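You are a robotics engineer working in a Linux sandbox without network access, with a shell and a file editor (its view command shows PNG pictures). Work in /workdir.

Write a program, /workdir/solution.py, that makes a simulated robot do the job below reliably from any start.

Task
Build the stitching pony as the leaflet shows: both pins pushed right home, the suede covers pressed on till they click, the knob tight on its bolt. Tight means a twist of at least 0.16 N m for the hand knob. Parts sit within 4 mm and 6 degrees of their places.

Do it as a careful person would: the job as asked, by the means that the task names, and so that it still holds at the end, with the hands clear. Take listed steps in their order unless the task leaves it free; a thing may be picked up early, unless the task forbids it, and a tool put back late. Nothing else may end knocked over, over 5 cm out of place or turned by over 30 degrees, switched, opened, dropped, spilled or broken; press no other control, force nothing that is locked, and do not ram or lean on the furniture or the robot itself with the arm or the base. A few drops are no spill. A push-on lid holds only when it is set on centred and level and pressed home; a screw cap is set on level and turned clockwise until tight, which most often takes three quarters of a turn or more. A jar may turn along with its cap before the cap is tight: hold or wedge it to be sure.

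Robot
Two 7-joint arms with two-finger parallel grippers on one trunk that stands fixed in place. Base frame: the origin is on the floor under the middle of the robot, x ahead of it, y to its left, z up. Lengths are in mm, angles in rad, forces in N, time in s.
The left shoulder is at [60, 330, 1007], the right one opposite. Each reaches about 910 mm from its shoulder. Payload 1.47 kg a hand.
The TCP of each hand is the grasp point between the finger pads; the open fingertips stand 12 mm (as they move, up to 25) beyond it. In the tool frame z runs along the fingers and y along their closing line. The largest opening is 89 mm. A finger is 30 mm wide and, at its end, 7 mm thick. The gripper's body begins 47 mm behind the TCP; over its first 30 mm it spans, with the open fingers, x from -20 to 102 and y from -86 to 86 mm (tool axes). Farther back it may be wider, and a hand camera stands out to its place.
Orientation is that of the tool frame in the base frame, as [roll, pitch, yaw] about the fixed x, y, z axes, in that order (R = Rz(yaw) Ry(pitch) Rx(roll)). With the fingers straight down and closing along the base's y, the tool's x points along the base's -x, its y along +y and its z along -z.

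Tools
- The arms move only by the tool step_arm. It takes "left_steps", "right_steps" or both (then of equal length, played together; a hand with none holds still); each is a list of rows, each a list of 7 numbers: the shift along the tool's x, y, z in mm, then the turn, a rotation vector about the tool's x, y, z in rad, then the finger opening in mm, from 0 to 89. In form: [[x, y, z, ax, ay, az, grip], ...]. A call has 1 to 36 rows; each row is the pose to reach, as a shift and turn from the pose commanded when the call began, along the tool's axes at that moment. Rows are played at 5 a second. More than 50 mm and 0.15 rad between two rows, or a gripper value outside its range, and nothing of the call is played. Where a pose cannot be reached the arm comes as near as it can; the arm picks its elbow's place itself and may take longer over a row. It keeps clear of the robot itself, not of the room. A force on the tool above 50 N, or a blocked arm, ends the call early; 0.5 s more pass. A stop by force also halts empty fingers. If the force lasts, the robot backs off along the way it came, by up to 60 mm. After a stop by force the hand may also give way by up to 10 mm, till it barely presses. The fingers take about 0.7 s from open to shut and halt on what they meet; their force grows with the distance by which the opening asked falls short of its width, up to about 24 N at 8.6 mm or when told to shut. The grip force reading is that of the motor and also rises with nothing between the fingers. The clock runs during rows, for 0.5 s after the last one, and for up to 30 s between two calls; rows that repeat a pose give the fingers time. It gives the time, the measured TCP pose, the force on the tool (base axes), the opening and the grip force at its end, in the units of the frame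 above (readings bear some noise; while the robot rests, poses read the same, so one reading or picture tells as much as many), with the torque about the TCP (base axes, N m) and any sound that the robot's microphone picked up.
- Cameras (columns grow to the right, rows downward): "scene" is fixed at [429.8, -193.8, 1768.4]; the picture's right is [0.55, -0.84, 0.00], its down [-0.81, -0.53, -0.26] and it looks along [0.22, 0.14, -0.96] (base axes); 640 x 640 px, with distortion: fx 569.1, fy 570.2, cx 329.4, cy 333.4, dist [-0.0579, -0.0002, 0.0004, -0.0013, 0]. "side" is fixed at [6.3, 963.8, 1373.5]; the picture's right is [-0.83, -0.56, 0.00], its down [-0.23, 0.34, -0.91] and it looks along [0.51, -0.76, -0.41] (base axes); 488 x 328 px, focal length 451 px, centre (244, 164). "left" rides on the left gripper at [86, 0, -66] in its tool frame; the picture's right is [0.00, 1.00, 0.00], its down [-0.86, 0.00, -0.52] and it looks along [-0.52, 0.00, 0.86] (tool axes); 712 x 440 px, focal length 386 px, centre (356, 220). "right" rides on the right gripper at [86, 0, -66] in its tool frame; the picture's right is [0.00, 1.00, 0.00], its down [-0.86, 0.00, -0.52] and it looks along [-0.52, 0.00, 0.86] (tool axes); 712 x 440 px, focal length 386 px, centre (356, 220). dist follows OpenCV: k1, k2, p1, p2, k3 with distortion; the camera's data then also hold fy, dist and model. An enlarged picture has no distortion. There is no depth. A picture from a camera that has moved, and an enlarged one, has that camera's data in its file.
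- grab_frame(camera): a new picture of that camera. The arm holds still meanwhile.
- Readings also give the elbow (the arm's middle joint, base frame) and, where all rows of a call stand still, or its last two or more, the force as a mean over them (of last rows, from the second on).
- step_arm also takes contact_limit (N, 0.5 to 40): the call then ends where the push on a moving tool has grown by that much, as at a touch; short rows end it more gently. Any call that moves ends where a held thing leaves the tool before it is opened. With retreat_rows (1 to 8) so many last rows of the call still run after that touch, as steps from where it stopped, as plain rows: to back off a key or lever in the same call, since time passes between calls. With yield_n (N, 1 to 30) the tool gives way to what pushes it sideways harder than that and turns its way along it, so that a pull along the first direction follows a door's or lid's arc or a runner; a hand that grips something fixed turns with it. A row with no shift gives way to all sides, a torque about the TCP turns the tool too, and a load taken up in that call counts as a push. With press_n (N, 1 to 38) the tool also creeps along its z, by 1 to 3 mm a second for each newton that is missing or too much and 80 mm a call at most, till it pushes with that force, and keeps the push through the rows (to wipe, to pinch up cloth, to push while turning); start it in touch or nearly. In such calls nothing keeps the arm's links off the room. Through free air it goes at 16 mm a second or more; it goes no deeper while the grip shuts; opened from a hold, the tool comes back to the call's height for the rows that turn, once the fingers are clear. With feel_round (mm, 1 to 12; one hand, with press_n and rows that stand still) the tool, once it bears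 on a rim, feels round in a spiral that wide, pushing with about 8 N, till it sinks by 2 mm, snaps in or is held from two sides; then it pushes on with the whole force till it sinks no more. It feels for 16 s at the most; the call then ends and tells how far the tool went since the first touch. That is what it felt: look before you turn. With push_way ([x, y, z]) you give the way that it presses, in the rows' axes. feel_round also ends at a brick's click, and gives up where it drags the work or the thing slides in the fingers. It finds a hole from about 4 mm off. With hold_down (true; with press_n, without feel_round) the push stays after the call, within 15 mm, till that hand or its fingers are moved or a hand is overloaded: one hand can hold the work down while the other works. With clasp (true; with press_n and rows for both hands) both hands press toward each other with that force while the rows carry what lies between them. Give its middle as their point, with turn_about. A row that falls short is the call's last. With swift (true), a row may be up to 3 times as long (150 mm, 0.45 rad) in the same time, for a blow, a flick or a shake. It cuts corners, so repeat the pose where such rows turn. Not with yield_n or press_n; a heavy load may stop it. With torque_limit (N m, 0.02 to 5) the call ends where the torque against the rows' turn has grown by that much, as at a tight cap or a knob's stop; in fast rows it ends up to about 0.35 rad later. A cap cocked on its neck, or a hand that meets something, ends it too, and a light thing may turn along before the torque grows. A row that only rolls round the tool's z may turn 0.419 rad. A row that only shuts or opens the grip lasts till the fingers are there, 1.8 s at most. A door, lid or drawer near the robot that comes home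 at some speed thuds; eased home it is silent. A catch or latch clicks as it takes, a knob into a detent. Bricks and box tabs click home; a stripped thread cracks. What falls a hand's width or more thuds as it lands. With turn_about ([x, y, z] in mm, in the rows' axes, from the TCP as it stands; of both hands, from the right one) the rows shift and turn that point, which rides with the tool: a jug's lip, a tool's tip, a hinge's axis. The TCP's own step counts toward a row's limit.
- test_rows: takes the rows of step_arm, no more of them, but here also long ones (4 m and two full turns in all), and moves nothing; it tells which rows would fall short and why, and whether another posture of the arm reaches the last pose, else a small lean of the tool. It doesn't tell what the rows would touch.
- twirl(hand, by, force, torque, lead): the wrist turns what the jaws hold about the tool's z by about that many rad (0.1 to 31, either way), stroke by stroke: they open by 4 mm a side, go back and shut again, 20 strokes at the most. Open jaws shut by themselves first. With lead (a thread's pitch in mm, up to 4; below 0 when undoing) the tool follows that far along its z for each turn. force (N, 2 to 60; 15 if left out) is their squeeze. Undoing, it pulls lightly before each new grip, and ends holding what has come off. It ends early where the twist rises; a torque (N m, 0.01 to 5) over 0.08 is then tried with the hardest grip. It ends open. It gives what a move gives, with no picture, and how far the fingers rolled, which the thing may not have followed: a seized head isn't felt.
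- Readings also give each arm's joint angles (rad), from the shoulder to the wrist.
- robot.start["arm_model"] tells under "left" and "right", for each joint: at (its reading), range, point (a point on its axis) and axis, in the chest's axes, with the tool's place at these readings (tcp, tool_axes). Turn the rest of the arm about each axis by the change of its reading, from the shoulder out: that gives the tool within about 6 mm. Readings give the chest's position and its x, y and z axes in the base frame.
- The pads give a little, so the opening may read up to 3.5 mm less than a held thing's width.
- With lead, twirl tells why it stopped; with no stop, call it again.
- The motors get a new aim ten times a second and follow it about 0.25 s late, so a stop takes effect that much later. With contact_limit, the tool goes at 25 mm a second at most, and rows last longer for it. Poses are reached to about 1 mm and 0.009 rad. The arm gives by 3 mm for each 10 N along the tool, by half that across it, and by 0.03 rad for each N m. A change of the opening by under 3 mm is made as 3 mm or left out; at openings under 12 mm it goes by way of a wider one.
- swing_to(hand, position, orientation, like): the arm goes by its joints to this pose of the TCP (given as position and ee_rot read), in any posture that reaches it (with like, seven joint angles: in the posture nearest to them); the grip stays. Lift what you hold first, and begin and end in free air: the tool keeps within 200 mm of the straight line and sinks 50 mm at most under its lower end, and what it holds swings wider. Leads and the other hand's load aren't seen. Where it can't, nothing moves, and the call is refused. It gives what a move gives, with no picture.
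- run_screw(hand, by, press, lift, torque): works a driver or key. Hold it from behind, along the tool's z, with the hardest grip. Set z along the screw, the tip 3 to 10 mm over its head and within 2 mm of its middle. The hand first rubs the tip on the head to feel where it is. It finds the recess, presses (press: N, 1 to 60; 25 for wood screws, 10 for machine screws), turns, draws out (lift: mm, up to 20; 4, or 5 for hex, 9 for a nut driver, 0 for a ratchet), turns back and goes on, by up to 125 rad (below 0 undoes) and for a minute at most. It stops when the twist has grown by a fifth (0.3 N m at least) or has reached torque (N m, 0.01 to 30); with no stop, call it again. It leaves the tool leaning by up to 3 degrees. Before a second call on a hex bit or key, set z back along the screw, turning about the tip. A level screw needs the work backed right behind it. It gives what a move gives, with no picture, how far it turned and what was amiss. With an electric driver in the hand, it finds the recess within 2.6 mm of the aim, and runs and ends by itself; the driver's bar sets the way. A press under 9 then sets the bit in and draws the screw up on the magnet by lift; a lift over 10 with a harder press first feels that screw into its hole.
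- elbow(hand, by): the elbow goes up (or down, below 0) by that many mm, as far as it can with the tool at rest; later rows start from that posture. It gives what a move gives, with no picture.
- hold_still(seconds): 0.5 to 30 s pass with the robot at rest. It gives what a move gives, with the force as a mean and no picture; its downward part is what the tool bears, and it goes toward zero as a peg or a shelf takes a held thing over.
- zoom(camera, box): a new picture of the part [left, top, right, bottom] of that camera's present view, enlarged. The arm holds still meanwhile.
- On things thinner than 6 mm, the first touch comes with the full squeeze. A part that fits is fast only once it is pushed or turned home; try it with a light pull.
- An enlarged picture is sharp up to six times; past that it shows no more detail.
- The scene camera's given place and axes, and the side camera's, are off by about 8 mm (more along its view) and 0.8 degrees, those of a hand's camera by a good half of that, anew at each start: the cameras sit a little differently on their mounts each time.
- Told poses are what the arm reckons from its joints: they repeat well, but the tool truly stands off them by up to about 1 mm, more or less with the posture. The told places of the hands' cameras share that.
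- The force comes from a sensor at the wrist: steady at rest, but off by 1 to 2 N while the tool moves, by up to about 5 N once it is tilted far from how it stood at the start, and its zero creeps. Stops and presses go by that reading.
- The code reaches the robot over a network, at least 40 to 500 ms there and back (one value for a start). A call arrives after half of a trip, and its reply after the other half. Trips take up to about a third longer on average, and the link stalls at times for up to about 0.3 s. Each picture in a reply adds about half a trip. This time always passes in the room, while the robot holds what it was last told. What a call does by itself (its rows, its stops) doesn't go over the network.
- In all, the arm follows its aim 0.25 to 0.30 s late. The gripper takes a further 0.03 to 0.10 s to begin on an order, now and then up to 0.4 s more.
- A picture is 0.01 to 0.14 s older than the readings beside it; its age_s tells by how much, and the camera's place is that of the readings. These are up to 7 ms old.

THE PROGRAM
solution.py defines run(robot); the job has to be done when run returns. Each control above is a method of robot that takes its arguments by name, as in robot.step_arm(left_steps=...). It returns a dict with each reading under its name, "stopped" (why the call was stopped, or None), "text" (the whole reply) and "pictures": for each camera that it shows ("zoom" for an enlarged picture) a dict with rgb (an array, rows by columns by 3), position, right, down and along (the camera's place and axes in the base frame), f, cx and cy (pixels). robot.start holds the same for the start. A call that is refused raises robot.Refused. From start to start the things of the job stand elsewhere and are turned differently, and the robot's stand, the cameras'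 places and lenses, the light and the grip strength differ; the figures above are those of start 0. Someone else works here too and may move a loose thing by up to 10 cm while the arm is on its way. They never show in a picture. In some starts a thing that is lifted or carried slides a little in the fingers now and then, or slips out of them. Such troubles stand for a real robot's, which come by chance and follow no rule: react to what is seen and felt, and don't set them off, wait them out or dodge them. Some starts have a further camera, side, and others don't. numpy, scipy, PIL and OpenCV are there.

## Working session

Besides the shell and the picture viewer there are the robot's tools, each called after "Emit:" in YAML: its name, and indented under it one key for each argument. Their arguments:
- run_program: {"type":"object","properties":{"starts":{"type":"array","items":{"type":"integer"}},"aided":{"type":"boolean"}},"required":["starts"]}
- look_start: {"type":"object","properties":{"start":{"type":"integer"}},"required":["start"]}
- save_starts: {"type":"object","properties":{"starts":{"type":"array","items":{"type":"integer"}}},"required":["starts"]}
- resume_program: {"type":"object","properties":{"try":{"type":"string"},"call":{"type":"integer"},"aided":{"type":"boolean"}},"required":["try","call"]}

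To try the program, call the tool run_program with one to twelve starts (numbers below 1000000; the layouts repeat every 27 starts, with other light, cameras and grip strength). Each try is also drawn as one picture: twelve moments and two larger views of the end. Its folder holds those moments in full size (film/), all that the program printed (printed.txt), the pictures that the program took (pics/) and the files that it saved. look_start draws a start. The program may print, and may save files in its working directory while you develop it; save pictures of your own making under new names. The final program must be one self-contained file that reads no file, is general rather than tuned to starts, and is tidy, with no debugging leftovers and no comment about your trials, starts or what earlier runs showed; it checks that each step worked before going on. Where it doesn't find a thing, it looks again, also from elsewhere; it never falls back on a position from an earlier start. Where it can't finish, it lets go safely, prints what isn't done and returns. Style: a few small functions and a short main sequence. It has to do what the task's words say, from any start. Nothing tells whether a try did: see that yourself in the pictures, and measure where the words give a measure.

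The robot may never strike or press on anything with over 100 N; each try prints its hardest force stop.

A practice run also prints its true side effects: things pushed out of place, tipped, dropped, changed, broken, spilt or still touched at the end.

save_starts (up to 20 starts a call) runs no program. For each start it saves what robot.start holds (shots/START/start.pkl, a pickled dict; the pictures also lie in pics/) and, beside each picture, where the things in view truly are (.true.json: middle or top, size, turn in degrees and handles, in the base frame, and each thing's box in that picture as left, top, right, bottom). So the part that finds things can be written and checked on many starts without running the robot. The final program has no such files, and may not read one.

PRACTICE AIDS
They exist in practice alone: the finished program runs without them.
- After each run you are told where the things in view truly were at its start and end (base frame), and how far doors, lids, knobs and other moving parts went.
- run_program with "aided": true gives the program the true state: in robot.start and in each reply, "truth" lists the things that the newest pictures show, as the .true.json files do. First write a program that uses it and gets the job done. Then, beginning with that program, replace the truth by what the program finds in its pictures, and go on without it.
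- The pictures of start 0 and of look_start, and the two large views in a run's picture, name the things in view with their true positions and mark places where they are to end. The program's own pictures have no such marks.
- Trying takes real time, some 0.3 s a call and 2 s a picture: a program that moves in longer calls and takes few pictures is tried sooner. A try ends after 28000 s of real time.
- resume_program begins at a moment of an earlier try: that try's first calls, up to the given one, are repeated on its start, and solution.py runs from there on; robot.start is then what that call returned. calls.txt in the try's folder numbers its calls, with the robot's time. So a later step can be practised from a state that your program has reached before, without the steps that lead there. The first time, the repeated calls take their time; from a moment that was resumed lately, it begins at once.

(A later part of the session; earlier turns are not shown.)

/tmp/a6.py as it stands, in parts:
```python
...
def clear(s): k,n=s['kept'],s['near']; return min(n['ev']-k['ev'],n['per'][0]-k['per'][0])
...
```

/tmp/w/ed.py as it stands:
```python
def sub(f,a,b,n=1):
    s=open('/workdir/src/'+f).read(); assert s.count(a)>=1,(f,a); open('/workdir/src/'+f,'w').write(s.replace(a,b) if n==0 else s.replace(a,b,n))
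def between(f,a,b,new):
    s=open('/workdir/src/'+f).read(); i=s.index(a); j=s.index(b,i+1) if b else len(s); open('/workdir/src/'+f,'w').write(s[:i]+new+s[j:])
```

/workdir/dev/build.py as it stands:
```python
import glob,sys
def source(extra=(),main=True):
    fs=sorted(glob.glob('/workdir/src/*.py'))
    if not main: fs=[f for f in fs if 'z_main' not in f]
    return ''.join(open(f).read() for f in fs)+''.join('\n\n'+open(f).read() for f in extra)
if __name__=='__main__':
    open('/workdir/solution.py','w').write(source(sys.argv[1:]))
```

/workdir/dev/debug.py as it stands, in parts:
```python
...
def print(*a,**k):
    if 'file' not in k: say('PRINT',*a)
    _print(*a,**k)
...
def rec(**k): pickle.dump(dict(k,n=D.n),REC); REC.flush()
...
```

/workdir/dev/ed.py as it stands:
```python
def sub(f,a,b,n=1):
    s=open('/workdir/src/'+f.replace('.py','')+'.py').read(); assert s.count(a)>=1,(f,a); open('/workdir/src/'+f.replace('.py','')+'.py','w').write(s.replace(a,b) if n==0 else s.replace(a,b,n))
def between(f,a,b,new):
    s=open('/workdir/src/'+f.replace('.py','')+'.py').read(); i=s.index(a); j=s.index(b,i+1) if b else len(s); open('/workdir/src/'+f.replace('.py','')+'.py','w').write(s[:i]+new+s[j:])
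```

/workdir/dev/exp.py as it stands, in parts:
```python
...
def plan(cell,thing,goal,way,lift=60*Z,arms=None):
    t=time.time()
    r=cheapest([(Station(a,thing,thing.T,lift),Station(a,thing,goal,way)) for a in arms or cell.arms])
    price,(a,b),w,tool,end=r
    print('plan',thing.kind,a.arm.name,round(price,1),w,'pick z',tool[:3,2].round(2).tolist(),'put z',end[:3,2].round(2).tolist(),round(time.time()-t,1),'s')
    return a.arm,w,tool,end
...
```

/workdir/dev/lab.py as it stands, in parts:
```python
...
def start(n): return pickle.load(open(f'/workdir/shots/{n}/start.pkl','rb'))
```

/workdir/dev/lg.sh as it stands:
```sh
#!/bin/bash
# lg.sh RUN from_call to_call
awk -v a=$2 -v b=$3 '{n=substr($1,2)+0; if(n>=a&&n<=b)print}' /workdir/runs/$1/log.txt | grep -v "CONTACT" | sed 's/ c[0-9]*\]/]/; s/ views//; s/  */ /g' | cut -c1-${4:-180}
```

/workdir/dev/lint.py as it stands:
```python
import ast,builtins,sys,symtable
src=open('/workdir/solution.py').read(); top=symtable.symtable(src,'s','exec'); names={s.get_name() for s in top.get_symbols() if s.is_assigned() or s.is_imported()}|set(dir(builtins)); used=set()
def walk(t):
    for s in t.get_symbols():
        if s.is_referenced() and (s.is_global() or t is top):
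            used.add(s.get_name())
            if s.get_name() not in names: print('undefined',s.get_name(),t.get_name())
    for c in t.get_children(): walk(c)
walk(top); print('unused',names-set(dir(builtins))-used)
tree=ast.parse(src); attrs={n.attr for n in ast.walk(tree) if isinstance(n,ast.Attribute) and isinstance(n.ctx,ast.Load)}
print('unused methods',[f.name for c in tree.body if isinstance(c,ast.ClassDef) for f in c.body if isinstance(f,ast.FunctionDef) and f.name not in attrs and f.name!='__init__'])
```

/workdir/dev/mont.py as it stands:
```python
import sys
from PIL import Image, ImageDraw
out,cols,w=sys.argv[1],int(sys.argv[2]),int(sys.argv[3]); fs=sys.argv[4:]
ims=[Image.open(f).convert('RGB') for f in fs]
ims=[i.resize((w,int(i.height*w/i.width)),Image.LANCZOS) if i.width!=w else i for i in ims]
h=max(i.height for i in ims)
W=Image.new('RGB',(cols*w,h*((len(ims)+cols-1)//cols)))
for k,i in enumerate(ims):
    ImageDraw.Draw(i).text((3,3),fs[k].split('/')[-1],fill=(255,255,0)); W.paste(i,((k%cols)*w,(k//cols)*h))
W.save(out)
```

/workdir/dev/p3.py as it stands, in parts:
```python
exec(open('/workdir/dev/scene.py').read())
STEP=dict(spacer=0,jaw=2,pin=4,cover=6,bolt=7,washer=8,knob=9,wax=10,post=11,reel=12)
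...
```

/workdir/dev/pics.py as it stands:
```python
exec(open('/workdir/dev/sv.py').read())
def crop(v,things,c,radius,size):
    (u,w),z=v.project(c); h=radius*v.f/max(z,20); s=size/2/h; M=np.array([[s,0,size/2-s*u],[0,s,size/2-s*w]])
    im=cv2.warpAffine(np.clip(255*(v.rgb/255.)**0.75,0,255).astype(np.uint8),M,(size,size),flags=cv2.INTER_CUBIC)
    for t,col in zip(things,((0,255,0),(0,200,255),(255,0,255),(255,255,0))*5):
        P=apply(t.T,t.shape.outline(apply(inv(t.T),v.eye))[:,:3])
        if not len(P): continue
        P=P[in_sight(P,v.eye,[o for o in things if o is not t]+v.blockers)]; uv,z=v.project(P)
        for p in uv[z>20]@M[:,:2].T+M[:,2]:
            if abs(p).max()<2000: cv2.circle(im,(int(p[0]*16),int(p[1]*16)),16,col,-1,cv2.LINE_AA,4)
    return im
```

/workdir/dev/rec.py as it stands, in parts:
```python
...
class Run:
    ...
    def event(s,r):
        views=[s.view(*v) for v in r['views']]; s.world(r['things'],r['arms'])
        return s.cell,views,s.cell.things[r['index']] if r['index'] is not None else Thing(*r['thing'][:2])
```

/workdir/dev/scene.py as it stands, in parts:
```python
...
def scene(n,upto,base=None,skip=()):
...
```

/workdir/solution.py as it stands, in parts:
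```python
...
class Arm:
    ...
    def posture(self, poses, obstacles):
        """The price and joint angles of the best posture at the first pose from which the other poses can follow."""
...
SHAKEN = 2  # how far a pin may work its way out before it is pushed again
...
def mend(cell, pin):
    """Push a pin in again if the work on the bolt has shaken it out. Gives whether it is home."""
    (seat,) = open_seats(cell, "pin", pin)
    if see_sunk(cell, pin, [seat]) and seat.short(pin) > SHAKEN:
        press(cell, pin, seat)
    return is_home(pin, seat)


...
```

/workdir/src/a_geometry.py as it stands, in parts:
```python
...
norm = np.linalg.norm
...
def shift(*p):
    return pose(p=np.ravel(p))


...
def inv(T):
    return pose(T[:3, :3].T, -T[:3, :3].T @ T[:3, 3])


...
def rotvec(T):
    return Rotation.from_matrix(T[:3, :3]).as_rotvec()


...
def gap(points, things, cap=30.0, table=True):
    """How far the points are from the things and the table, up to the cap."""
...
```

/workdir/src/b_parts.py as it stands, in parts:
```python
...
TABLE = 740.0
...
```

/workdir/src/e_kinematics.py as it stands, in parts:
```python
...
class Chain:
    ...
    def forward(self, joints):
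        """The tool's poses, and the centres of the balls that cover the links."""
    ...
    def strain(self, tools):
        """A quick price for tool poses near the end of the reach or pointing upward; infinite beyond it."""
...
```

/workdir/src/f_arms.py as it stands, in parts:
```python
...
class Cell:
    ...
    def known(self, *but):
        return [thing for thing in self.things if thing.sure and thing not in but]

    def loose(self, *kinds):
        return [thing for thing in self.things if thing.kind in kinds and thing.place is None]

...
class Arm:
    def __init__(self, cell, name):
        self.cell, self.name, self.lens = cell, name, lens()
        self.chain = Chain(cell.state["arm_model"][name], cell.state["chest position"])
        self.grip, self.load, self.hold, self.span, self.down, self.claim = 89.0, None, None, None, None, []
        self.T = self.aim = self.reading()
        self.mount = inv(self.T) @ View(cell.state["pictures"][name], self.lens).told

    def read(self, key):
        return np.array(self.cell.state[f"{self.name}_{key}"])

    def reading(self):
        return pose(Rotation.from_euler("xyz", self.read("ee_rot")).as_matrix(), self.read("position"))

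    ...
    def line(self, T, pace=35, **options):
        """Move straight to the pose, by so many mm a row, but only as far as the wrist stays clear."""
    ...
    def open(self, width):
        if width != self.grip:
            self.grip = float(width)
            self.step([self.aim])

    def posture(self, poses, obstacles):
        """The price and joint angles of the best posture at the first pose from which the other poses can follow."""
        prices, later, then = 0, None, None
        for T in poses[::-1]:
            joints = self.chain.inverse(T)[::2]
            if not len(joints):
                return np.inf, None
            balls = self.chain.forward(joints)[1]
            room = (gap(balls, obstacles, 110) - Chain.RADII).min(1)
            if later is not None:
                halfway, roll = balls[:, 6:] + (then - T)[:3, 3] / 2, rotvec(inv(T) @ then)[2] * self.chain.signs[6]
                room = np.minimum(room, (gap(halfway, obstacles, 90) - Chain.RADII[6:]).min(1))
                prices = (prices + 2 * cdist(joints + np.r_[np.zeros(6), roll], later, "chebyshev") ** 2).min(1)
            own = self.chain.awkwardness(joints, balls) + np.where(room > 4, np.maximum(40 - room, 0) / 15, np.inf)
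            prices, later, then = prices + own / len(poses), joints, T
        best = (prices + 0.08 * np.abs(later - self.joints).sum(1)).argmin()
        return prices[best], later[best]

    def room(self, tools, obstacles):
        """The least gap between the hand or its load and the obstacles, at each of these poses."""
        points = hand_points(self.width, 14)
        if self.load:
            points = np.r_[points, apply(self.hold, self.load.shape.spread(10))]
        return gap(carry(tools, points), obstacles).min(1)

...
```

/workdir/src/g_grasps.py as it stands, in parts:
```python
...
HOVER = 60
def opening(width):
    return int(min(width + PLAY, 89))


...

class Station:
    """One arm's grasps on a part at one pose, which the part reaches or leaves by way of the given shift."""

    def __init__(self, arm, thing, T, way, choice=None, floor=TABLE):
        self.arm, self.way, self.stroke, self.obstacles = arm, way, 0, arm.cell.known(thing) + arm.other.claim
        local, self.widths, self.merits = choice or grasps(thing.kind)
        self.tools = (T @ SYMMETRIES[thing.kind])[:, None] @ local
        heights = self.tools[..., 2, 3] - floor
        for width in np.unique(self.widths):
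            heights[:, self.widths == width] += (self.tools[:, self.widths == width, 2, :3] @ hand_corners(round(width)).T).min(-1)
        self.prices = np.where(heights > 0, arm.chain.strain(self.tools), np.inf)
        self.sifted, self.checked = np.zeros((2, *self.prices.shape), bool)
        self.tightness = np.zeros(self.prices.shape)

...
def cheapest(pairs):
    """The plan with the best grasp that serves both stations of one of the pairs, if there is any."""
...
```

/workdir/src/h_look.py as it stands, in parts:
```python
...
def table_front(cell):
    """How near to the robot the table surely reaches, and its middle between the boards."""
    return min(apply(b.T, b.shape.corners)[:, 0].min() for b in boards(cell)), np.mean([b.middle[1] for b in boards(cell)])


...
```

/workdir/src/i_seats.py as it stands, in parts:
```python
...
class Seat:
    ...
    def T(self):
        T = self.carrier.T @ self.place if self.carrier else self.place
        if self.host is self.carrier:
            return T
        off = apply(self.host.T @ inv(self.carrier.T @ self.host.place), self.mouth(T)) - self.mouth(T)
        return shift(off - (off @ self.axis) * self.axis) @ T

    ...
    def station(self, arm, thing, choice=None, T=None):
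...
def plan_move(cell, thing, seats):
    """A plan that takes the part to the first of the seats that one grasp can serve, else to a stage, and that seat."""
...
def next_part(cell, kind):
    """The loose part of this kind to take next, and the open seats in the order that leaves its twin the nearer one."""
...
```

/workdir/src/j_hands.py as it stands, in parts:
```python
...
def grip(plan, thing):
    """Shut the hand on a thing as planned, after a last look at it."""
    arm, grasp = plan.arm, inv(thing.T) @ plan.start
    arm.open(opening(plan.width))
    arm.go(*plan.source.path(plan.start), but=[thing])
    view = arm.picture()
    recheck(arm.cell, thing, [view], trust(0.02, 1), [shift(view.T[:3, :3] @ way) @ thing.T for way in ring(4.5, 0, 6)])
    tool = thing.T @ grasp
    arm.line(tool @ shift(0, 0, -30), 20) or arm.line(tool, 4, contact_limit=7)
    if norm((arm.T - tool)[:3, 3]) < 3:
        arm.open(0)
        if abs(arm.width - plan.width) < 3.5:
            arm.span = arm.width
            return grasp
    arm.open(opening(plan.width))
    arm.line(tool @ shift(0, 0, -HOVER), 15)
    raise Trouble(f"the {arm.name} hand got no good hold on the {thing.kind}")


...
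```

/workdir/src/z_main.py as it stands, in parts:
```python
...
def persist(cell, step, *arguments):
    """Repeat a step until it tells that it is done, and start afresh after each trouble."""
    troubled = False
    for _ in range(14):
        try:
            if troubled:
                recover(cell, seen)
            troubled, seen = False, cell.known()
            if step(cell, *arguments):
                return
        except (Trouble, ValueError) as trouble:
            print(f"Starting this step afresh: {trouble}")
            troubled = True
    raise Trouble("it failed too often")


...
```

```bash
cd /workdir; grep -n "PRINT" runs/053_start77/log.txt | cut -c1-110; n=$(grep "PRINT Starting" runs/053_start77/log.txt | head -1 | sed 's/^\[\([0-9]*\).*/\1/'); bash dev/lg.sh 053_start77 $((n-30)) $((n+420)) 210 | grep -E "cover|width|PRINT" | grep -v "INSTALL\|LOCATE" | head -60
```

```text
216:[442 705s c157] PRINT Starting this step afresh: the left hand got no good hold on the cover
226:[469 752s c162] PRINT Starting this step afresh: the left hand got no good hold on the cover
236:[496 800s c167] PRINT Starting this step afresh: the left hand got no good hold on the cover
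246:[521 849s c173] PRINT Starting this step afresh: the left hand got no good hold on the cover
256:[549 896s c177] PRINT Starting this step afresh: the left hand got no good hold on the cover
266:[577 945s c182] PRINT Starting this step afresh: the left hand got no good hold on the cover
276:[607 998s c187] PRINT Starting this step afresh: the left hand got no good hold on the cover
286:[631 1043s c192] PRINT Starting this step afresh: the left hand got no good hold on the cover
331:[710 1149s c209] PRINT Starting this step afresh: the cover doesn't go in
384:[805 1280s c225] PRINT Starting this step afresh: the cover doesn't go in
420:[879 1390s c239] PRINT Starting this step afresh: the cover sits askew in the hand
727:[1391 2170s c380] PRINT The pony is built.
[413 658s] load cover tool d [-0. 0. -0.1] r [ 0. -0.1 -0. ] share 0.81/194 1 true[ 0.3 0. -0.3]
[413 658s] PUT cover STAGE [ 556.4 -233.7 773.4] up[ 0. 0. -1.]
[417 663s] load cover tool d [-0. -0. -0.] r [-0. 0. 0.] share 0.80/194 1 true[ 1. 0.4 -0.6]
[419 665s] load cover tool d [ 0. 0. -0.] r [ 0. -0. -0.] share 0.79/194 1 true[ 1.3 -0.1 0.2]
[422 669s] load cover tool d [ 0.3 -0. 0.3] r [0. 1.8 0. ] share 0.91/167 1 true[ 1.7 0.1 -0.8]
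[424 672s] rest cover short 0.0 fast False
[432 686s] find cover [ 556.5 -234. 760.6] up [0.02, 0.0, -1.0] 0.93 2 true[ 0.5 -0. -0.4]
[434 693s] grip cover left price 15.6 w 54.5 z [0.68, -0.68, -0.27] -> [-0.0, -0.97, 0.26] local [14.2 0. -8.2]
[440 702s] recheck cover d[0.9 0.1 0.7] r[-0.1 -0.1 -0.1] share 0.81/207 1 true[1.4 0. 0.3]
[442 705s] width 66.0 F [0.5 0. 0. ]
[442 705s] PRINT Starting this step afresh: the left hand got no good hold on the cover
[461 736s] find cover [ 556. -234.4 761. ] up [0.02, 0.01, -1.0] 0.91 2 true[-0. -0.4 -0. ]
[462 743s] grip cover left price 15.2 w 54.5 z [0.68, -0.68, -0.28] -> [-0.0, -0.97, 0.26] local [14.2 0. -8.2]
[467 750s] recheck cover d[1.5 0.3 0.9] r[-0.3 0. 0. ] share 0.79/234 1 true[ 1.5 -0.1 0.9]
[469 752s] width 66.0 F [0.8 0.3 0.2]
[469 752s] PRINT Starting this step afresh: the left hand got no good hold on the cover
[486 782s] find cover [ 556.4 -233.8 760.8] up [0.06, -0.0, -1.0] 0.90 2 true[ 0.4 0.2 -0.2]
[488 788s] grip cover left price 12.9 w 54.5 z [0.67, -0.67, -0.32] -> [-0.0, -0.97, 0.26] local [15.5 0. -3.4]
[493 796s] recheck cover d[-0.1 0.4 0.2] r[ 0.3 0.2 -0.2] share 0.91/207 1 true[ 0.2 0.7 -0. ]
[496 800s] width 66.0 F [0.8 0.4 0.4]
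[496 800s] PRINT Starting this step afresh: the left hand got no good hold on the cover
[512 830s] find cover [ 555.9 -234. 760.9] up [0.05, 0.0, -1.0] 0.89 2 true[-0.1 -0. -0.1]
[513 836s] grip cover left price 13.4 w 54.5 z [0.67, -0.67, -0.31] -> [-0.01, -0.97, 0.26] local [15.5 0. -3.4]
[518 844s] recheck cover d[0.7 0.6 0.5] r[ 0.4 0.4 -0.1] share 0.87/221 1 true[0.6 0.5 0.4]
[521 849s] width 66.0 F [0.9 0.2 0.4]
[521 849s] PRINT Starting this step afresh: the left hand got no good hold on the cover
[539 880s] find cover [ 556.2 -234.4 761.5] up [0.01, 0.01, -1.0] 0.94 2 true[ 0.2 -0.4 0.5]
[541 886s] grip cover left price 15.9 w 54.5 z [0.68, -0.68, -0.26] -> [-0.0, -0.97, 0.26] local [14.2 0. -8.2]
[546 893s] recheck cover d[ 0.8 -0.1 0.3] r[ 0.1 0.1 -0.1] share 0.80/223 1 true[ 1.1 -0.4 0.9]
[549 896s] width 66.0 F [0.7 0.1 0.2]
[549 896s] PRINT Starting this step afresh: the left hand got no good hold on the cover
[568 928s] find cover [ 556.4 -234.3 761.1] up [0.02, 0.0, -1.0] 0.92 2 true[ 0.4 -0.3 0.1]
[569 935s] grip cover left price 15.2 w 54.5 z [0.68, -0.68, -0.28] -> [-0.0, -0.97, 0.26] local [14.2 0. -8.2]
[574 942s] recheck cover d[0.9 0.3 0.5] r[-0.1 -0. -0.1] share 0.83/207 1 true[1.3 0.1 0.6]
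[577 945s] width 66.0 F [0.8 0.2 0.3]
[577 945s] PRINT Starting this step afresh: the left hand got no good hold on the cover
[597 980s] find cover [ 556.2 -234.2 761.2] up [0.0, 0.01, -1.0] 0.92 2 true[ 0.2 -0.2 0.2]
[598 985s] grip cover left price 16.1 w 54.5 z [0.69, -0.68, -0.26] -> [-0.01, -0.97, 0.26] local [14.2 0. -8.2]
[604 995s] recheck cover d[ 1.7 -0.3 1.1] r[-1. -0.8 0.2] share 0.92/234 1 true[ 1.9 -0.5 1.3]
[607 998s] width 66.0 F [ 0.8 -0.1 0.1]
[607 998s] PRINT Starting this step afresh: the left hand got no good hold on the cover
[623 1026s] find cover [ 555.9 -234.5 761.4] up [0.02, 0.0, -1.0] 0.91 2 true[-0.1 -0.5 0.4]
[624 1032s] grip cover left price 15.4 w 54.5 z [0.68, -0.68, -0.27] -> [-0.0, -0.97, 0.26] local [14.2 0. -8.2]
[629 1040s] recheck cover d[1.6 0.7 0.5] r[-0.1 0.1 -0.1] share 0.80/234 1 true[1.5 0.2 0.9]
[631 1043s] width 66.0 F [1. 0. 0.]
[631 1043s] PRINT Starting this step afresh: the left hand got no good hold on the cover
[648 1072s] find cover [ 555.3 -232.2 761.3] up [0.2, 0.01, -0.98] 0.81 2 true[-0.7 1.8 0.3]
[649 1080s] grip cover left price 9.3 w 54.5 z [0.64, -0.62, -0.44] -> [-0.01, -0.97, 0.26] local [15.5 0. -3.4]
[653 1085s] recheck cover d[ 0.6 -0.4 0.4] r[-0.3 -0.3 -0. ] share 0.72/234 1 true[-0.1 1.4 0.7]
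[656 1090s] width 52.8 F [ 0.5 0. -0.1]
[658 1092s] load cover tool d [ 1.7 -0. 1.7] r [-0.4 11.7 0.2] share 0.94/140 1 true[ 2.1 -0.7 1. ]
[658 1092s] PUT cover
[672 1110s] load cover tool d [ 3. -0. 0.6] r [-0.3 11.6 0.1] share 0.80/347 3 true[-0.2 -1.3 0.6]
[676 1113s] load cover tool d [-0.1 -0. -0.5] r [-0. -0.9 -0. ] share 0.81/230 3 true[-0.3 -0.2 0.7]
[682 1119s] load cover tool d [-0. -0. -0.3] r [-0. -0.1 0. ] share 0.87/211 3 true[-0.7 -0.2 0.4]
[688 1124s] load cover tool d [-0.1 -0. -0.4] r [ 0. -0.2 0. ] share 0.88/202 3 true[-0.7 0.8 -0.1]
[694 1130s] load cover tool d [ 0.2 -0. 0. ] r [0. 0.1 0. ] share 0.88/203 3 true[-0.5 0.3 0.5]
[700 1136s] load cover tool d [-0.1 -0. -0. ] r [ 0. 0.1 -0. ] share 0.89/202 3 true[-0.6 0.8 -0.1]
[706 1142s] load cover tool d [-0. -0. -0.2] r [-0. 0.2 0. ] share 0.88/202 3 true[-0.7 0.9 -0.3]
[710 1149s] PRINT Starting this step afresh: the cover doesn't go in
```

```bash
cd /workdir && bash dev/lg.sh 053_start77 385 413 210 | grep -v "recheck base"| head -20; bash dev/lg.sh 053_start77 440 442 250;  bash dev/lg.sh 053_start77 493 496 250; bash dev/lg.sh 053_start77 711 960 190 | grep -E "grip cover|PUT|PRINT|push|find cover|click|rest" | head -50; grep -n "^\[44[012] \|^\[49[456] " runs/053_start77/log.txt | cut -c1-200
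```

```text
[385 609s] recheck jaw d[0.3 0.2 0. ] r[-0.2 0.1 -0.3] share 0.88/355 3 true[-1.1 -1.2 0.5]
[385 609s] load cover tool d [-0.1 0. 0.4] r [-0.1 -0.5 0. ] share 0.85/324 3 true[-0.1 -0.6 0.4]
[387 617s] push 10 short -0.3 side [ 0.7 -0.5 0. ] F [0.5 0.3 1. ] w 54.8
[390 617s] recheck jaw d[ 0. -0.2 0.1] r[0.3 0.1 0.1] share 0.87/245 3 true[-0.3 -0.8 0.4]
[390 617s] load cover tool d [-0.2 0. -0.4] r [-0. -0.3 0. ] share 0.92/219 3 true[-0.9 -1.1 -0.1]
[392 622s] > heard: snap
[392 622s] click True True short -0.9 F [-1.9 4. 23.3]
[397 626s] recheck jaw d[0.5 0.3 0. ] r[-0.2 0.3 -0.2] share 0.85/243 3 true[-0.6 -0.3 0.6]
[397 626s] recheck cover d[-0.6 0.4 -0.4] r[-0.3 -0.2 0. ] share 0.81/276 3 true[-0.9 0.4 -0.1]
[397 626s] rest cover short -0.4 fast True
[397 626s] checkpoint 397
[397 626s] INSTALL cover
[397 626s] LOCATE cover
[404 637s] find cover [771. 206.5 752.6] up [0.01, 0.0, -1.0] 0.85 2 true[1. 2.5 0.6]
[404 637s] grip cover left price 7.6 w 54.5 z [0.04, -0.49, -0.87] -> [0.35, -0.35, -0.87] local [-4.1 0. -9. ]
[408 650s] recheck cover d[ 0.2 -2.9 0.1] r[-0.2 0. -0.1] share 0.94/155 1 true[ 1.2 -0.4 0.7]
[411 656s] width 52.8 F [ 0.6 0.2 -0.3]
[413 658s] load cover tool d [-0. 0. -0.1] r [ 0. -0.1 -0. ] share 0.81/194 1 true[ 0.3 0. -0.3]
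[413 658s] PUT cover STAGE [ 556.4 -233.7 773.4] up[ 0. 0. -1.]
[440 702s] recheck cover d[0.9 0.1 0.7] r[-0.1 -0.1 -0.1] share 0.81/207 1 true[1.4 0. 0.3]
[442 705s] width 66.0 F [0.5 0. 0. ]
[442 705s] PRINT Starting this step afresh: the left hand got no good hold on the cover
[442 705s] CLEAR_HANDS
[493 796s] recheck cover d[-0.1 0.4 0.2] r[ 0.3 0.2 -0.2] share 0.91/207 1 true[ 0.2 0.7 -0. ]
[496 800s] width 66.0 F [0.8 0.4 0.4]
[496 800s] PRINT Starting this step afresh: the left hand got no good hold on the cover
[496 800s] CLEAR_HANDS
[714 1158s] PUT cover STAGE [ 554.4 -203.7 773.4] up[ 0. 0. -1.]
[725 1175s] push 6 short 3.3 side [-0.4 -1.1 0. ] F [0.9 0.2 1.1] w 52.8
[728 1179s] rest cover short 3.3 fast False
[743 1204s] find cover [ 551. -204.6 761.1] up [0.21, 0.0, -0.98] 0.89 2 true[-1. 0.4 0.1]
[744 1209s] grip cover left price 8.9 w 54.5 z [0.86, -0.23, -0.46] -> [-0.0, -0.97, 0.26] local [15.5 0. -3.4]
[754 1224s] PUT cover
[773 1249s] push 10 short 32.0 side [ 0.1 -1.2 0. ] F [ 0.7 -0.4 0.8] w 52.8
[779 1255s] push 10 short 33.1 side [-1.1 -2.5 0. ] F [ 0.4 -0.2 0.7] w 52.8
[785 1260s] push 10 short 33.2 side [-0. -2.6 0. ] F [ 0.6 -0.6 1.5] w 52.8
[791 1266s] push 10 short 34.3 side [ 0.1 -1.7 0. ] F [ 0.7 -0.6 1. ] w 52.8
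[797 1272s] push 10 short 32.9 side [-0.6 -1.3 0. ] F [ 0.5 -0.1 1.1] w 52.8
[803 1277s] push 10 short 33.0 side [ 0. -1.7 0. ] F [ 0.9 -0.6 1.6] w 52.8
[805 1280s] PRINT Starting this step afresh: the cover doesn't go in
[809 1291s] PUT cover STAGE [ 556.4 -233.7 773.4] up[ 0. 0. -1.]
[821 1308s] push 6 short 3.2 side [-0.1 -0.6 0. ] F [0.9 0. 0.9] w 52.8
[824 1311s] rest cover short 3.5 fast False
[839 1336s] find cover [ 553.6 -234.2 762.1] up [0.21, 0.0, -0.98] 0.86 2 true[-1.4 0.8 1.1]
[840 1341s] grip cover left price 8.6 w 54.5 z [0.86, -0.23, -0.46] -> [-0.0, -0.97, 0.26] local [15.5 0. 3.6]
[851 1356s] PUT cover
[868 1379s] push 10 short 24.1 side [ 0. -0.5 0. ] F [ 0.6 -0.4 2. ] w 54.8
[874 1385s] push 10 short 18.8 side [ 0.6 -1.1 0. ] F [ 0.2 -0.8 0.9] w 54.8
[879 1390s] PRINT Starting this step afresh: the cover sits askew in the hand
[883 1400s] PUT cover STAGE [589.8 267.6 762.2] up[1. 0. 0.]
[893 1414s] push 6 short -2.5 side [-0.4 0. 0. ] F [ 1. -0.5 0.3] w 54.8
[896 1417s] rest cover short -2.5 fast False
[909 1436s] find cover [599.6 275.9 758.2] up [1.0, 0.0, -0.03] 0.76 2 true[ 0.6 -1.1 2.2]
[909 1436s] grip cover left price 5.7 w 54.5 z [-0.02, -0.02, -1.0] -> [-0.0, -1.0, 0.0] local [17.9 -0. 15. ]
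[917 1454s] PUT cover
[932 1477s] push 10 short 0.1 side [ 1.1 -0.9 0. ] F [ 0.9 -1. 1.2] w 54.8
[937 1482s] click True True short -1.9 F [ 0.1 -0.8 16.7]
[942 1485s] rest cover short -0.6 fast True
[959 1522s] PUT bolt
214:[440 702s c157]  recheck cover d[0.9 0.1 0.7] r[-0.1 -0.1 -0.1] share 0.81/207 1 views true[1.4 0.  0.3]
215:[442 705s c157]   width 66.0 F [0.5 0.  0. ]
216:[442 705s c157] PRINT Starting this step afresh: the left hand got no good hold on the cover
217:[442 705s c157] CLEAR_HANDS
235:[496 800s c167]   width 66.0 F [0.8 0.4 0.4]
236:[496 800s c167] PRINT Starting this step afresh: the left hand got no good hold on the cover
237:[496 800s c167] CLEAR_HANDS
```

```bash
cd /workdir && ls runs/053_start77/ | grep -E "d04[0-9]{2}|d06[5-9]|d07|d08" | tr '\n' ' ' | cut -c1-1500; python3 dev/mont.py /tmp/m.jpg 2 800 runs/053_start77/d0440_re_cover.jpg runs/053_start77/d0493_re_cover.jpg runs/053_start77/d0653_re_cover.jpg runs/053_start77/d0658_load_cover.jpg
```

```text
d0404_find_cover.jpg d0408_re_cover.jpg d0413_load_cover.jpg d0417_load_cover.jpg d0419_load_cover.jpg d0422_load_cover.jpg d0432_find_cover.jpg d0440_re_cover.jpg d0453_find_base.jpg d0461_find_cover.jpg d0467_re_cover.jpg d0480_find_base.jpg d0486_find_cover.jpg d0493_re_cover.jpg d0653_re_cover.jpg d0658_load_cover.jpg d0672_load_cover.jpg d0676_load_cover.jpg d0682_load_cover.jpg d0688_load_cover.jpg d0694_load_cover.jpg d0700_load_cover.jpg d0706_load_cover.jpg d0721_load_cover.jpg d0723_load_cover.jpg d0726_load_cover.jpg d0736_find_base.jpg d0743_find_cover.jpg d0749_re_cover.jpg d0754_load_cover.jpg d0767_load_cover.jpg d0771_load_cover.jpg d0777_load_cover.jpg d0783_load_cover.jpg d0789_load_cover.jpg d0795_load_cover.jpg d0801_load_cover.jpg d0817_load_cover.jpg d0819_load_cover.jpg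 d0822_load_cover.jpg d0832_find_base.jpg d0839_find_cover.jpg d0846_re_cover.jpg d0851_load_cover.jpg d0862_load_cover.jpg d0866_load_cover.jpg d0872_load_cover.jpg d0878_load_cover.jpg d0889_load_cover.jpg d0891_load_cover.jpg d0894_load_cover.jpg 
```

View /tmp/m.jpg

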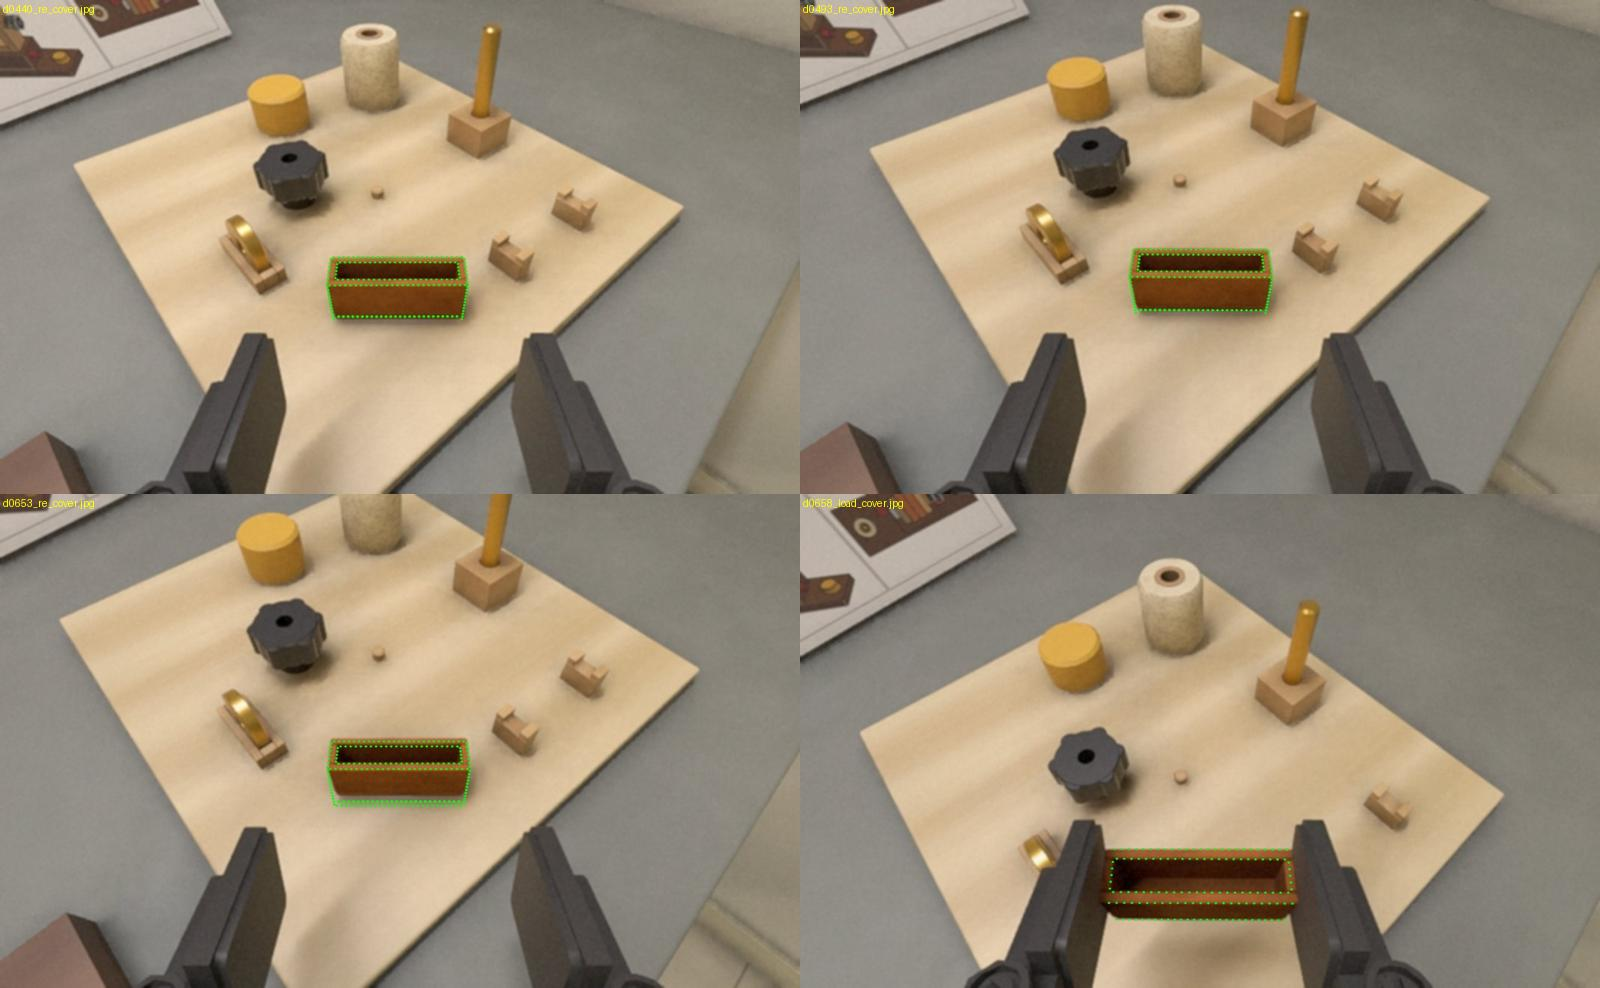

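```bash
cd /workdir && export OMP_NUM_THREADS=1 OPENBLAS_NUM_THREADS=1 && cat > /tmp/a.py <<'E'
exec(open('/workdir/dev/rec.py').read())
np.set_printoptions(precision=2,suppress=True,linewidth=200)
R=Run('053_start77')
for r in R.recs:
    if 440<=r['n']<=442 or 493<=r['n']<=496:
        if r['what']=='move':
            a=r['args']; k=[x for x in a if x.endswith('steps')]
            print(r['n'],{x:(len(y),np.array(y[-1])) if x in k else np.array(y) for x,y in a.items()},r['stopped'],'q',r['state']['left_joint angles'])
        elif r['what']=='recheck':
            cell,views,t=R.event(r); arm=cell.left
            b=arm.chain.forward(arm.joints)[1]
            print(r['n'],'joints',arm.joints,np.array([(gap(b[6:]+s*arm.T[:3,2],cell.known(t),110)-Chain.RADII[6:]).min() for s in (0,15,30,45,60)]).round(0),'table',(b[6:,2]-TABLE-Chain.RADII[6:]).min().round())
E
python3 /tmp/a.py; for f in runs/04[0-4]*/printed.txt runs/05*/printed.txt; do grep -h "afresh" $f | sed 's/Starting this step afresh: //' | uniq -c | awk -v f=$(dirname $f | cut -d/ -f2) '$1>=2{print f,$0}'; done
```

```text
440 joints [ 0.13  1.52  1.1   1.88  0.02 -1.16 -1.18] [11.  6.  2. -2. -6.] table 11.0
441 {'left_steps': (2, array([ 0.14, -1.35, 30.1 , -0.  ,  0.  , -0.  , 67.  ]))} None q [0.185, 1.548, 1.089, 1.744, 0.003, -1.082, -1.166]
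442 {'left_steps': (2, array([  0.34,   0.08, -29.92,  -0.  ,  -0.  ,   0.  ,  67.  ]))} None q [0.131, 1.511, 1.086, 1.881, 0.005, -1.157, -1.157]
493 joints [ 0.16  1.43  1.04  1.89  0.09 -1.13 -1.1 ] [15. 11.  6.  1. -3.] table 15.0
494 {'left_steps': (2, array([-0.61,  0.35, 29.56, -0.  , -0.01,  0.01, 67.  ]))} None q [0.223, 1.454, 1.023, 1.758, 0.106, -1.051, -1.112]
495 {'left_steps': (5, array([ 0.29, -0.35, 18.76,  0.  ,  0.  , -0.  , 67.  ])), 'contact_limit': array(7)} None q [0.262, 1.475, 1.014, 1.665, 0.106, -1.002, -1.11]
496 {'left_steps': (4, array([  0.26,  -0.49, -48.65,   0.  ,   0.  ,  -0.  ,  67.  ]))} None q [0.168, 1.419, 1.042, 1.892, 0.115, -1.129, -1.112]
040_start4       2 the post is nowhere to be seen
041_start34       2 the cover is nowhere to be seen
041_start34       2 no hand can get at the bolt
041_start34       3 the cover doesn't go in
042_start112      13 the base is nowhere to be seen
042_start141       7 the right hand got no good hold on the base
042_start141       2 the right hand got no good hold on the base
042_start260       2 the bolt doesn't go in
042_start54       2 the base slipped out of the left hand
043_start357       2 the knob isn't where it was
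043_start491       2 the knob isn't where it was
043_start580       2 the post slipped out of the right hand
044_start770       2 the reel slipped out of the right hand
050_start22       7 the washer is nowhere to be seen
050_start22       3 the washer is nowhere to be seen
050_start23       3 no hand can get at the cover
050_start23       5 no hand can get at the cover
050_start25       2 the right hand got no good hold on the knob
052_start52      11 the right hand got no good hold on the knob
052_start77       7 no hand can get at the pin
052_start77       3 no hand can get at the pin
053_start77       8 the left hand got no good hold on the cover
053_start77       2 the cover doesn't go in
```

```bash
cd /workdir && export OMP_NUM_THREADS=1 OPENBLAS_NUM_THREADS=1 && python3 - <<'E'
exec(open('dev/ed.py').read())
sub('f_arms','''                halfway, roll = balls[:, 6:] + (then - T)[:3, 3] / 2, rotvec(inv(T) @ then)[2] * self.chain.signs[6]
                room = np.minimum(room, (gap(halfway, obstacles, 90) - Chain.RADII[6:]).min(1))
''','''                wrist = balls[:, 6:] + np.multiply.outer((0.5, 1), (then - T)[:3, 3])[:, None, None]
                room = np.minimum(room, (gap(wrist, obstacles, 90) - Chain.RADII[6:]).min((0, 2)))
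                roll = rotvec(inv(T) @ then)[2] * self.chain.signs[6]
''')
sub('f_arms','''        self.T = self.aim = self.reading()
        self.mount''','''        self.misses = collections.deque(maxlen=6)
        self.T = self.aim = self.reading()
        self.mount''')
sub('g_grasps','''        self.prices = np.where(heights > 0, arm.chain.strain(self.tools), np.inf)
''','''        misses = sum(alike(self.tools, miss) for miss in arm.misses)
        self.prices = np.where((heights > 0) & (misses < 3), arm.chain.strain(self.tools) + 3 * misses, np.inf)
''')
sub('g_grasps','''class Station:
''','''def alike(tools, T):
    """Which of the tool poses are much the same as this one."""
    return (norm((tools - T)[..., :3, 3], axis=-1) < 30) & (norm((tools - T)[..., :3, :3], axis=(-2, -1)) < 0.45)


class Station:
''')
sub('j_hands','''    arm.open(opening(plan.width))
    arm.line(tool @ shift(0, 0, -HOVER), 15)
''','''    arm.misses.append(tool)
    arm.open(opening(plan.width))
    arm.line(tool @ shift(0, 0, -HOVER), 15)
''')
sub('z_main','for _ in range(14):','for _ in range(20):')
E
grep -n "def gap" -A16 src/a_geometry.py; cat > /tmp/a.py <<'E'
exec(open('/workdir/dev/rec.py').read())
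import time
np.set_printoptions(precision=2,suppress=True,linewidth=200)
def rest(cell):
    cell.front=table_front(cell)[0]
    for a in cell.arms:
        cell.state[a.name+'_joint angles']=a.chain.rest; a.T=a.aim=a.chain.forward(a.chain.rest)[0]
R=Run('053_start77')
for n in (404,432):
    r=[r for r in R.recs if r['what']=='find' and r['n']==n][0]
    cell,views,found=R.event(r); rest(cell)
    t,seats=next_part(cell,'cover'); t.T=found.T
    for k in range(5):
        t0=time.time(); f=plan_move(cell,t,seats); print(n,f and (round(f[0].price,1),f[0].arm.name,f[0].start[:3,2],f[0].end[:3,2],f[1] in seats,f[1].T[:3,3],f[1].T[2,:3]),round(time.time()-t0))
        if not f or f[1] in seats: break
        t.T=f[1].T
    for k in range(4):
        f[0].arm.misses.append(f[0].start); f=plan_move(cell,t,seats); print('   miss',f and (round(f[0].price,1),f[0].arm.name,f[0].start[:3,2],f[0].start[:3,0],f[1] in seats))
    for a in cell.arms: a.misses.clear()
E
python3 /tmp/a.py
```

```text
219:def gap(points, things, cap=30.0, table=True):
220-    """How far the points are from the things and the table, up to the cap."""
221-    flat = points.reshape(-1, 3)
222-    gaps = np.minimum(flat[:, 2] - TABLE if table else np.full(len(flat), cap), cap)
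223-    low, high = flat.min(0), flat.max(0)
224-    for thing in things:
225-        shape, middle = thing.shape, thing.middle
226-        if norm(np.clip(middle, low, high) - middle) < shape.radius + cap:
227-            local = (flat - thing.T[:3, 3]) @ thing.T[:3, :3]
228-            inside = np.abs(local - shape.middle) < (shape.high - shape.low) / 2 + cap
229-            near = np.flatnonzero(inside[:, 0] & inside[:, 1] & inside[:, 2])
230-            if len(near):
231-                gaps[near] = np.minimum(gaps[near], shape.distance(local[near]))
232-    return gaps.reshape(points.shape[:-1])
233-
234-
235-def carry(poses, points):
404 (np.float64(9.4), 'left', array([ 0.02, -0.25, -0.97]), array([-0.18, -0.18, -0.97]), False, array([664.39,  16.25, 764.4 ]), array([ 0.,  0., -1.])) 7
404 (np.float64(7.1), 'left', array([-0.,  0., -1.]), array([-0.,  0., -1.]), False, array([664.39,  16.25, 764.4 ]), array([ 0.,  0., -1.])) 8
404 (np.float64(9.8), 'left', array([-0.13, -0.48, -0.87]), array([ 0.84, -0.22, -0.5 ]), False, array([ 542.6 , -200.59,  756.25]), array([1., 0., 0.])) 3
404 (np.float64(7.2), 'left', array([ 0.25, -0.07, -0.97]), array([-0.  , -0.97,  0.26]), True, array([554.8 ,  28.92, 937.13]), array([-0.,  0.,  1.])) 1
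   miss (np.float64(7.3), 'left', array([ 0.25, -0.07, -0.97]), array([ 0.93, -0.25,  0.26]), True)
   miss (np.float64(13.1), 'left', array([ 0.25, -0.07, -0.97]), array([ 0.93, -0.25,  0.26]), True)
   miss (np.float64(12.9), 'left', array([ 0.25, -0.07, -0.97]), array([-0.93,  0.25, -0.26]), True)
   miss (np.float64(4.2), 'right', array([-0.,  0., -1.]), array([ 0.97, -0.26, -0.  ]), False)
432 (np.float64(15.8), 'left', array([ 0.68, -0.68, -0.27]), array([-0.  , -0.97,  0.26]), True, array([554.8 ,  28.92, 937.13]), array([-0.,  0.,  1.])) 0
   miss (np.float64(18.8), 'left', array([ 0.68, -0.68, -0.27]), array([ 0.19, -0.2 ,  0.96]), True)
   miss (np.float64(21.8), 'left', array([ 0.68, -0.68, -0.27]), array([ 0.19, -0.2 ,  0.96]), True)
   miss (np.float64(14.3), 'left', array([ 0.49, -0.49, -0.72]), array([-0.51,  0.51, -0.7 ]), False)
   miss (np.float64(13.4), 'right', array([ 0.49, -0.49, -0.72]), array([-0.51,  0.51, -0.7 ]), False)
```

```bash
cd /workdir && export OMP_NUM_THREADS=1 OPENBLAS_NUM_THREADS=1 && cat dev/scene.py | cut -c1-220; cat dev/pics.py | head -8 | cut -c1-200; ls shots | tr '\n' ' '
```

```text
# a planning scene from a saved start: truth for the boards and small parts, a pony built up to a step
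exec(open('/workdir/dev/pics.py').read())
def scene(n,upto,base=None,skip=()):
    st=start(n); cell=Cell(types.SimpleNamespace(start=st))
    ts={}
    for f in glob.glob(f'/workdir/shots/{n}/pics/*.true.json'):
        d=json.load(open(f)); ts.update({(t['name'],tuple(t['centre'])):t for t in (d if isinstance(d,list) else d['things'])})
    ts=sorted(ts.values(),key=lambda t:(t['name'],t['centre']))
    if n==23: ts.append(dict(name='pony parts board',centre=[630,-280,754],yaw=-94,tilt=0))
    things=from_truth(ts); bs=[t for t in things if 'board' in t.kind]
    cell.base=[t for t in things if t.kind=='base'][0]; cell.things=[cell.base,*bs]
    cell.front,middle=table_front(cell)
    cell.things+=[Thing("wall",shift(0,middle-660,0)),Thing("trunk",np.eye(4)),Thing('leaflet',shift(1000,middle,TABLE))]
    cell.things+=[t for t in things if t.kind in RESTS and t.kind not in skip]
    cell.base.T=base_seats(cell)[0].T if base is None else base; cell.base.place=np.eye(4)
    for kind in ("spacer","jaw","jaw","pin","pin","cover","cover","bolt","washer","knob","wax","post","reel")[:upto]:
        seat=open_seats(cell,kind)[0]; t=(cell.loose(kind) or [None])[0]
        if t is None: t=Thing(kind,np.eye(4)); cell.things.append(t)
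        t.T=cell.base.T@seat.place; cell.add(t,seat.place)
    for a in cell.arms: cell.state[a.name+'_joint angles']=a.chain.rest; a.T=a.aim=a.chain.forward(a.chain.rest)[0]
    return cell
exec(open('/workdir/dev/sv.py').read())
def crop(v,things,c,radius,size):
    (u,w),z=v.project(c); h=radius*v.f/max(z,20); s=size/2/h; M=np.array([[s,0,size/2-s*u],[0,s,size/2-s*w]])
    im=cv2.warpAffine(np.clip(255*(v.rgb/255.)**0.75,0,255).astype(np.uint8),M,(size,size),flags=cv2.INTER_CUBIC)
    for t,col in zip(things,((0,255,0),(0,200,255),(255,0,255),(255,255,0))*5):
        P=apply(t.T,t.shape.outline(apply(inv(t.T),v.eye))[:,:3])
        if not len(P): continue
        P=P[in_sight(P,v.eye,[o for o in things if o is not t]+v.blockers)]; uv,z=v.project(P)
0 1 10 11 12 13 14 15 16 17 18 19 2 20 21 22 23 24 25 26 27 28 3 4 5 6 7 8 9 
```

```bash
cd /workdir && export OMP_NUM_THREADS=1 OPENBLAS_NUM_THREADS=1 && cat > dev/p4.py <<'E'
# the steps with two hands on built scenes, with the new and the old posture check
exec(open('/workdir/dev/scene.py').read())
import textwrap
src=open('/workdir/dev/old/src_049/f_arms.py').read(); a=src.index('    def posture'); b=src.index('    def room')
ns={}; exec(textwrap.dedent(src[a:b]),globals(),ns); OLD,NEW=ns['posture'],Arm.posture
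for n in map(int,sys.argv[1:]):
    out=[]
    for kind,step in (('pin',3),('pin',4),('bolt',7),('washer',8),('knob',9)):
        res=[]
        for Arm.posture in (OLD,NEW):
            try: cell=scene(n,step)
            except Exception as e: res.append('err'); continue
            if not cell.loose(kind): res.append('-'); continue
            t,seats=next_part(cell,kind)
            sts=[s.station(a,t) for s in seats for a in s.arms]; p=cheapest([(s,s) for s in sts])
            f=plan_move(cell,t,seats) if kind!='knob' or 1 else None
            res.append(f"{p.price if p else np.inf:.0f}/{f[0].price if f else np.inf:.0f}{'!' if f and f[1] in seats else ''}")
        out.append(kind+' '+' '.join(res))
    print(n,' | '.join(out),flush=True)
E
(timeout 250 python3 dev/p4.py 0 1 2 3 4 5 6 8 9 10 11 12 > /tmp/o1 2>&1 & timeout 250 python3 dev/p4.py 13 14 15 16 17 18 19 20 21 22 24 25 26 > /tmp/o2 2>&1; wait; cat /tmp/o1 /tmp/o2)
```

```text
0 pin 4/5! 4/5! | pin 4/14 4/14 | bolt 6/6! 6/6! | washer 6/7! 6/7! | knob 16/9! 6/3!
1 pin 5/5! 5/5! | pin 5/8 5/8 | bolt 7/6! 7/6! | washer 6/7! 6/7! | knob 16/9! 7/5!
2 pin 5/5! 5/5! | pin 5/13! 5/13! | bolt 7/7! 7/7! | washer 6/8! 6/8! | knob 14/9! 6/4!
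3 pin 6/16! 6/16! | pin 10/18! 10/18! | bolt 6/6! 6/6! | washer 6/6! 6/6! | knob 23/12! 7/4!
4 pin 5/6! 5/6! | pin 5/6 5/6 | bolt 7/7! 7/7! | washer 6/7! 6/7! | knob 19/11! 8/5!
5 pin 4/5! 4/5! | pin 4/15! 4/15! | bolt 7/6! 7/6! | washer 6/8! 6/8! | knob 14/8! 6/4!
Traceback (most recent call last):
  File "/workdir/dev/p4.py", line 16, in <module>
    f=plan_move(cell,t,seats) if kind!='knob' or 1 else None
      ~~~~~~~~~^^^^^^^^^^^^^^
  File "solution", line 1652, in plan_move
  File "solution", line 1621, in plan_via_stage
  File "solution", line 1608, in stages
IndexError: list index out of range
13 pin 5/5! 5/5! | pin 5/7 5/7 | bolt 7/6! 7/6! | washer 6/8! 6/8! | knob 17/10! 8/5!
14 pin 4/5! 4/5! | pin 4/6 4/6 | bolt 7/6! 7/6! | washer 6/8! 6/8! | knob 15/9! 6/5!
15 pin 5/5! 5/5! | pin 5/14! 5/14! | bolt 7/6! 7/6! | washer 6/7! 6/7! | knob 19/11! 7/4!
Traceback (most recent call last):
  File "/workdir/dev/p4.py", line 16, in <module>
    f=plan_move(cell,t,seats) if kind!='knob' or 1 else None
      ~~~~~~~~~^^^^^^^^^^^^^^
  File "solution", line 1652, in plan_move
  File "solution", line 1621, in plan_via_stage
  File "solution", line 1608, in stages
IndexError: list index out of range
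```

```bash
cd /workdir && export OMP_NUM_THREADS=1 OPENBLAS_NUM_THREADS=1 && python3 - <<'E'
exec(open('/workdir/dev/scene.py').read())
for n in (6,16):
    try: print(n,[t.kind for t in scene(n,3).things if 'board' in t.kind])
    except Exception as e: print(n,'err',e)
E
grep -n "board" src/h_look.py | cut -c1-170 | head; python3 dev/build.py && python3 dev/lint.py; rm -rf __pycache__; cp -r src dev/old/src_054; md5sum solution.py; wc -l solution.py; grep -n -i "start [0-9]\|trial\|debug\|truth\|open(\"\|open('\|pickle\|TODO" solution.py | head; awk 'length>150' solution.py | wc -l; head -22 solution.py
```

```text
6 ['jaw board']
16 ['jaw board']
6:BOARDS = ("board", "jaw board", "parts board")
14:def boards(cell):
15:    """The two boards, the left one first."""
16:    return sorted(cell.loose(*BOARDS), key=lambda board: -board.middle[1])
20:    """How near to the robot the table surely reaches, and its middle between the boards."""
21:    return min(apply(b.T, b.shape.corners)[:, 0].min() for b in boards(cell)), np.mean([b.middle[1] for b in boards(cell)])
37:    views = [cell.picture(thing.middle + 40 * X, 260) for thing in (*boards(cell), cell.base)]
38:    for arm, board, s in zip(cell.arms, boards(cell), SIDES):
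39:        views += looks(arm, board.middle + (30, -30 * s, 20), 380, ((-0.9, 0.3 * s, 1), (0, 0.7 * s, 1), Z, (-0.3, -0.8 * s, 1)))
80:    for kind in ("board", "board", "base", "leaflet"):
unused {'run', 'across'}
unused methods []
81a766dcd7cc046ebab2c34d0045609e  solution.py
2188 solution.py
1
import collections
import contextlib
import functools
import itertools

import cv2
import numpy as np
from scipy.linalg import block_diag
from scipy.sparse.csgraph import dijkstra
from scipy.spatial import ConvexHull
from scipy.spatial.distance import cdist
from scipy.spatial.transform import Rotation

# ---------------------------------------------------------------- geometry

X, Y, Z = np.eye(3)
rad = np.radians
norm = np.linalg.norm


def unit(v):
    v = np.asarray(v, float)
```

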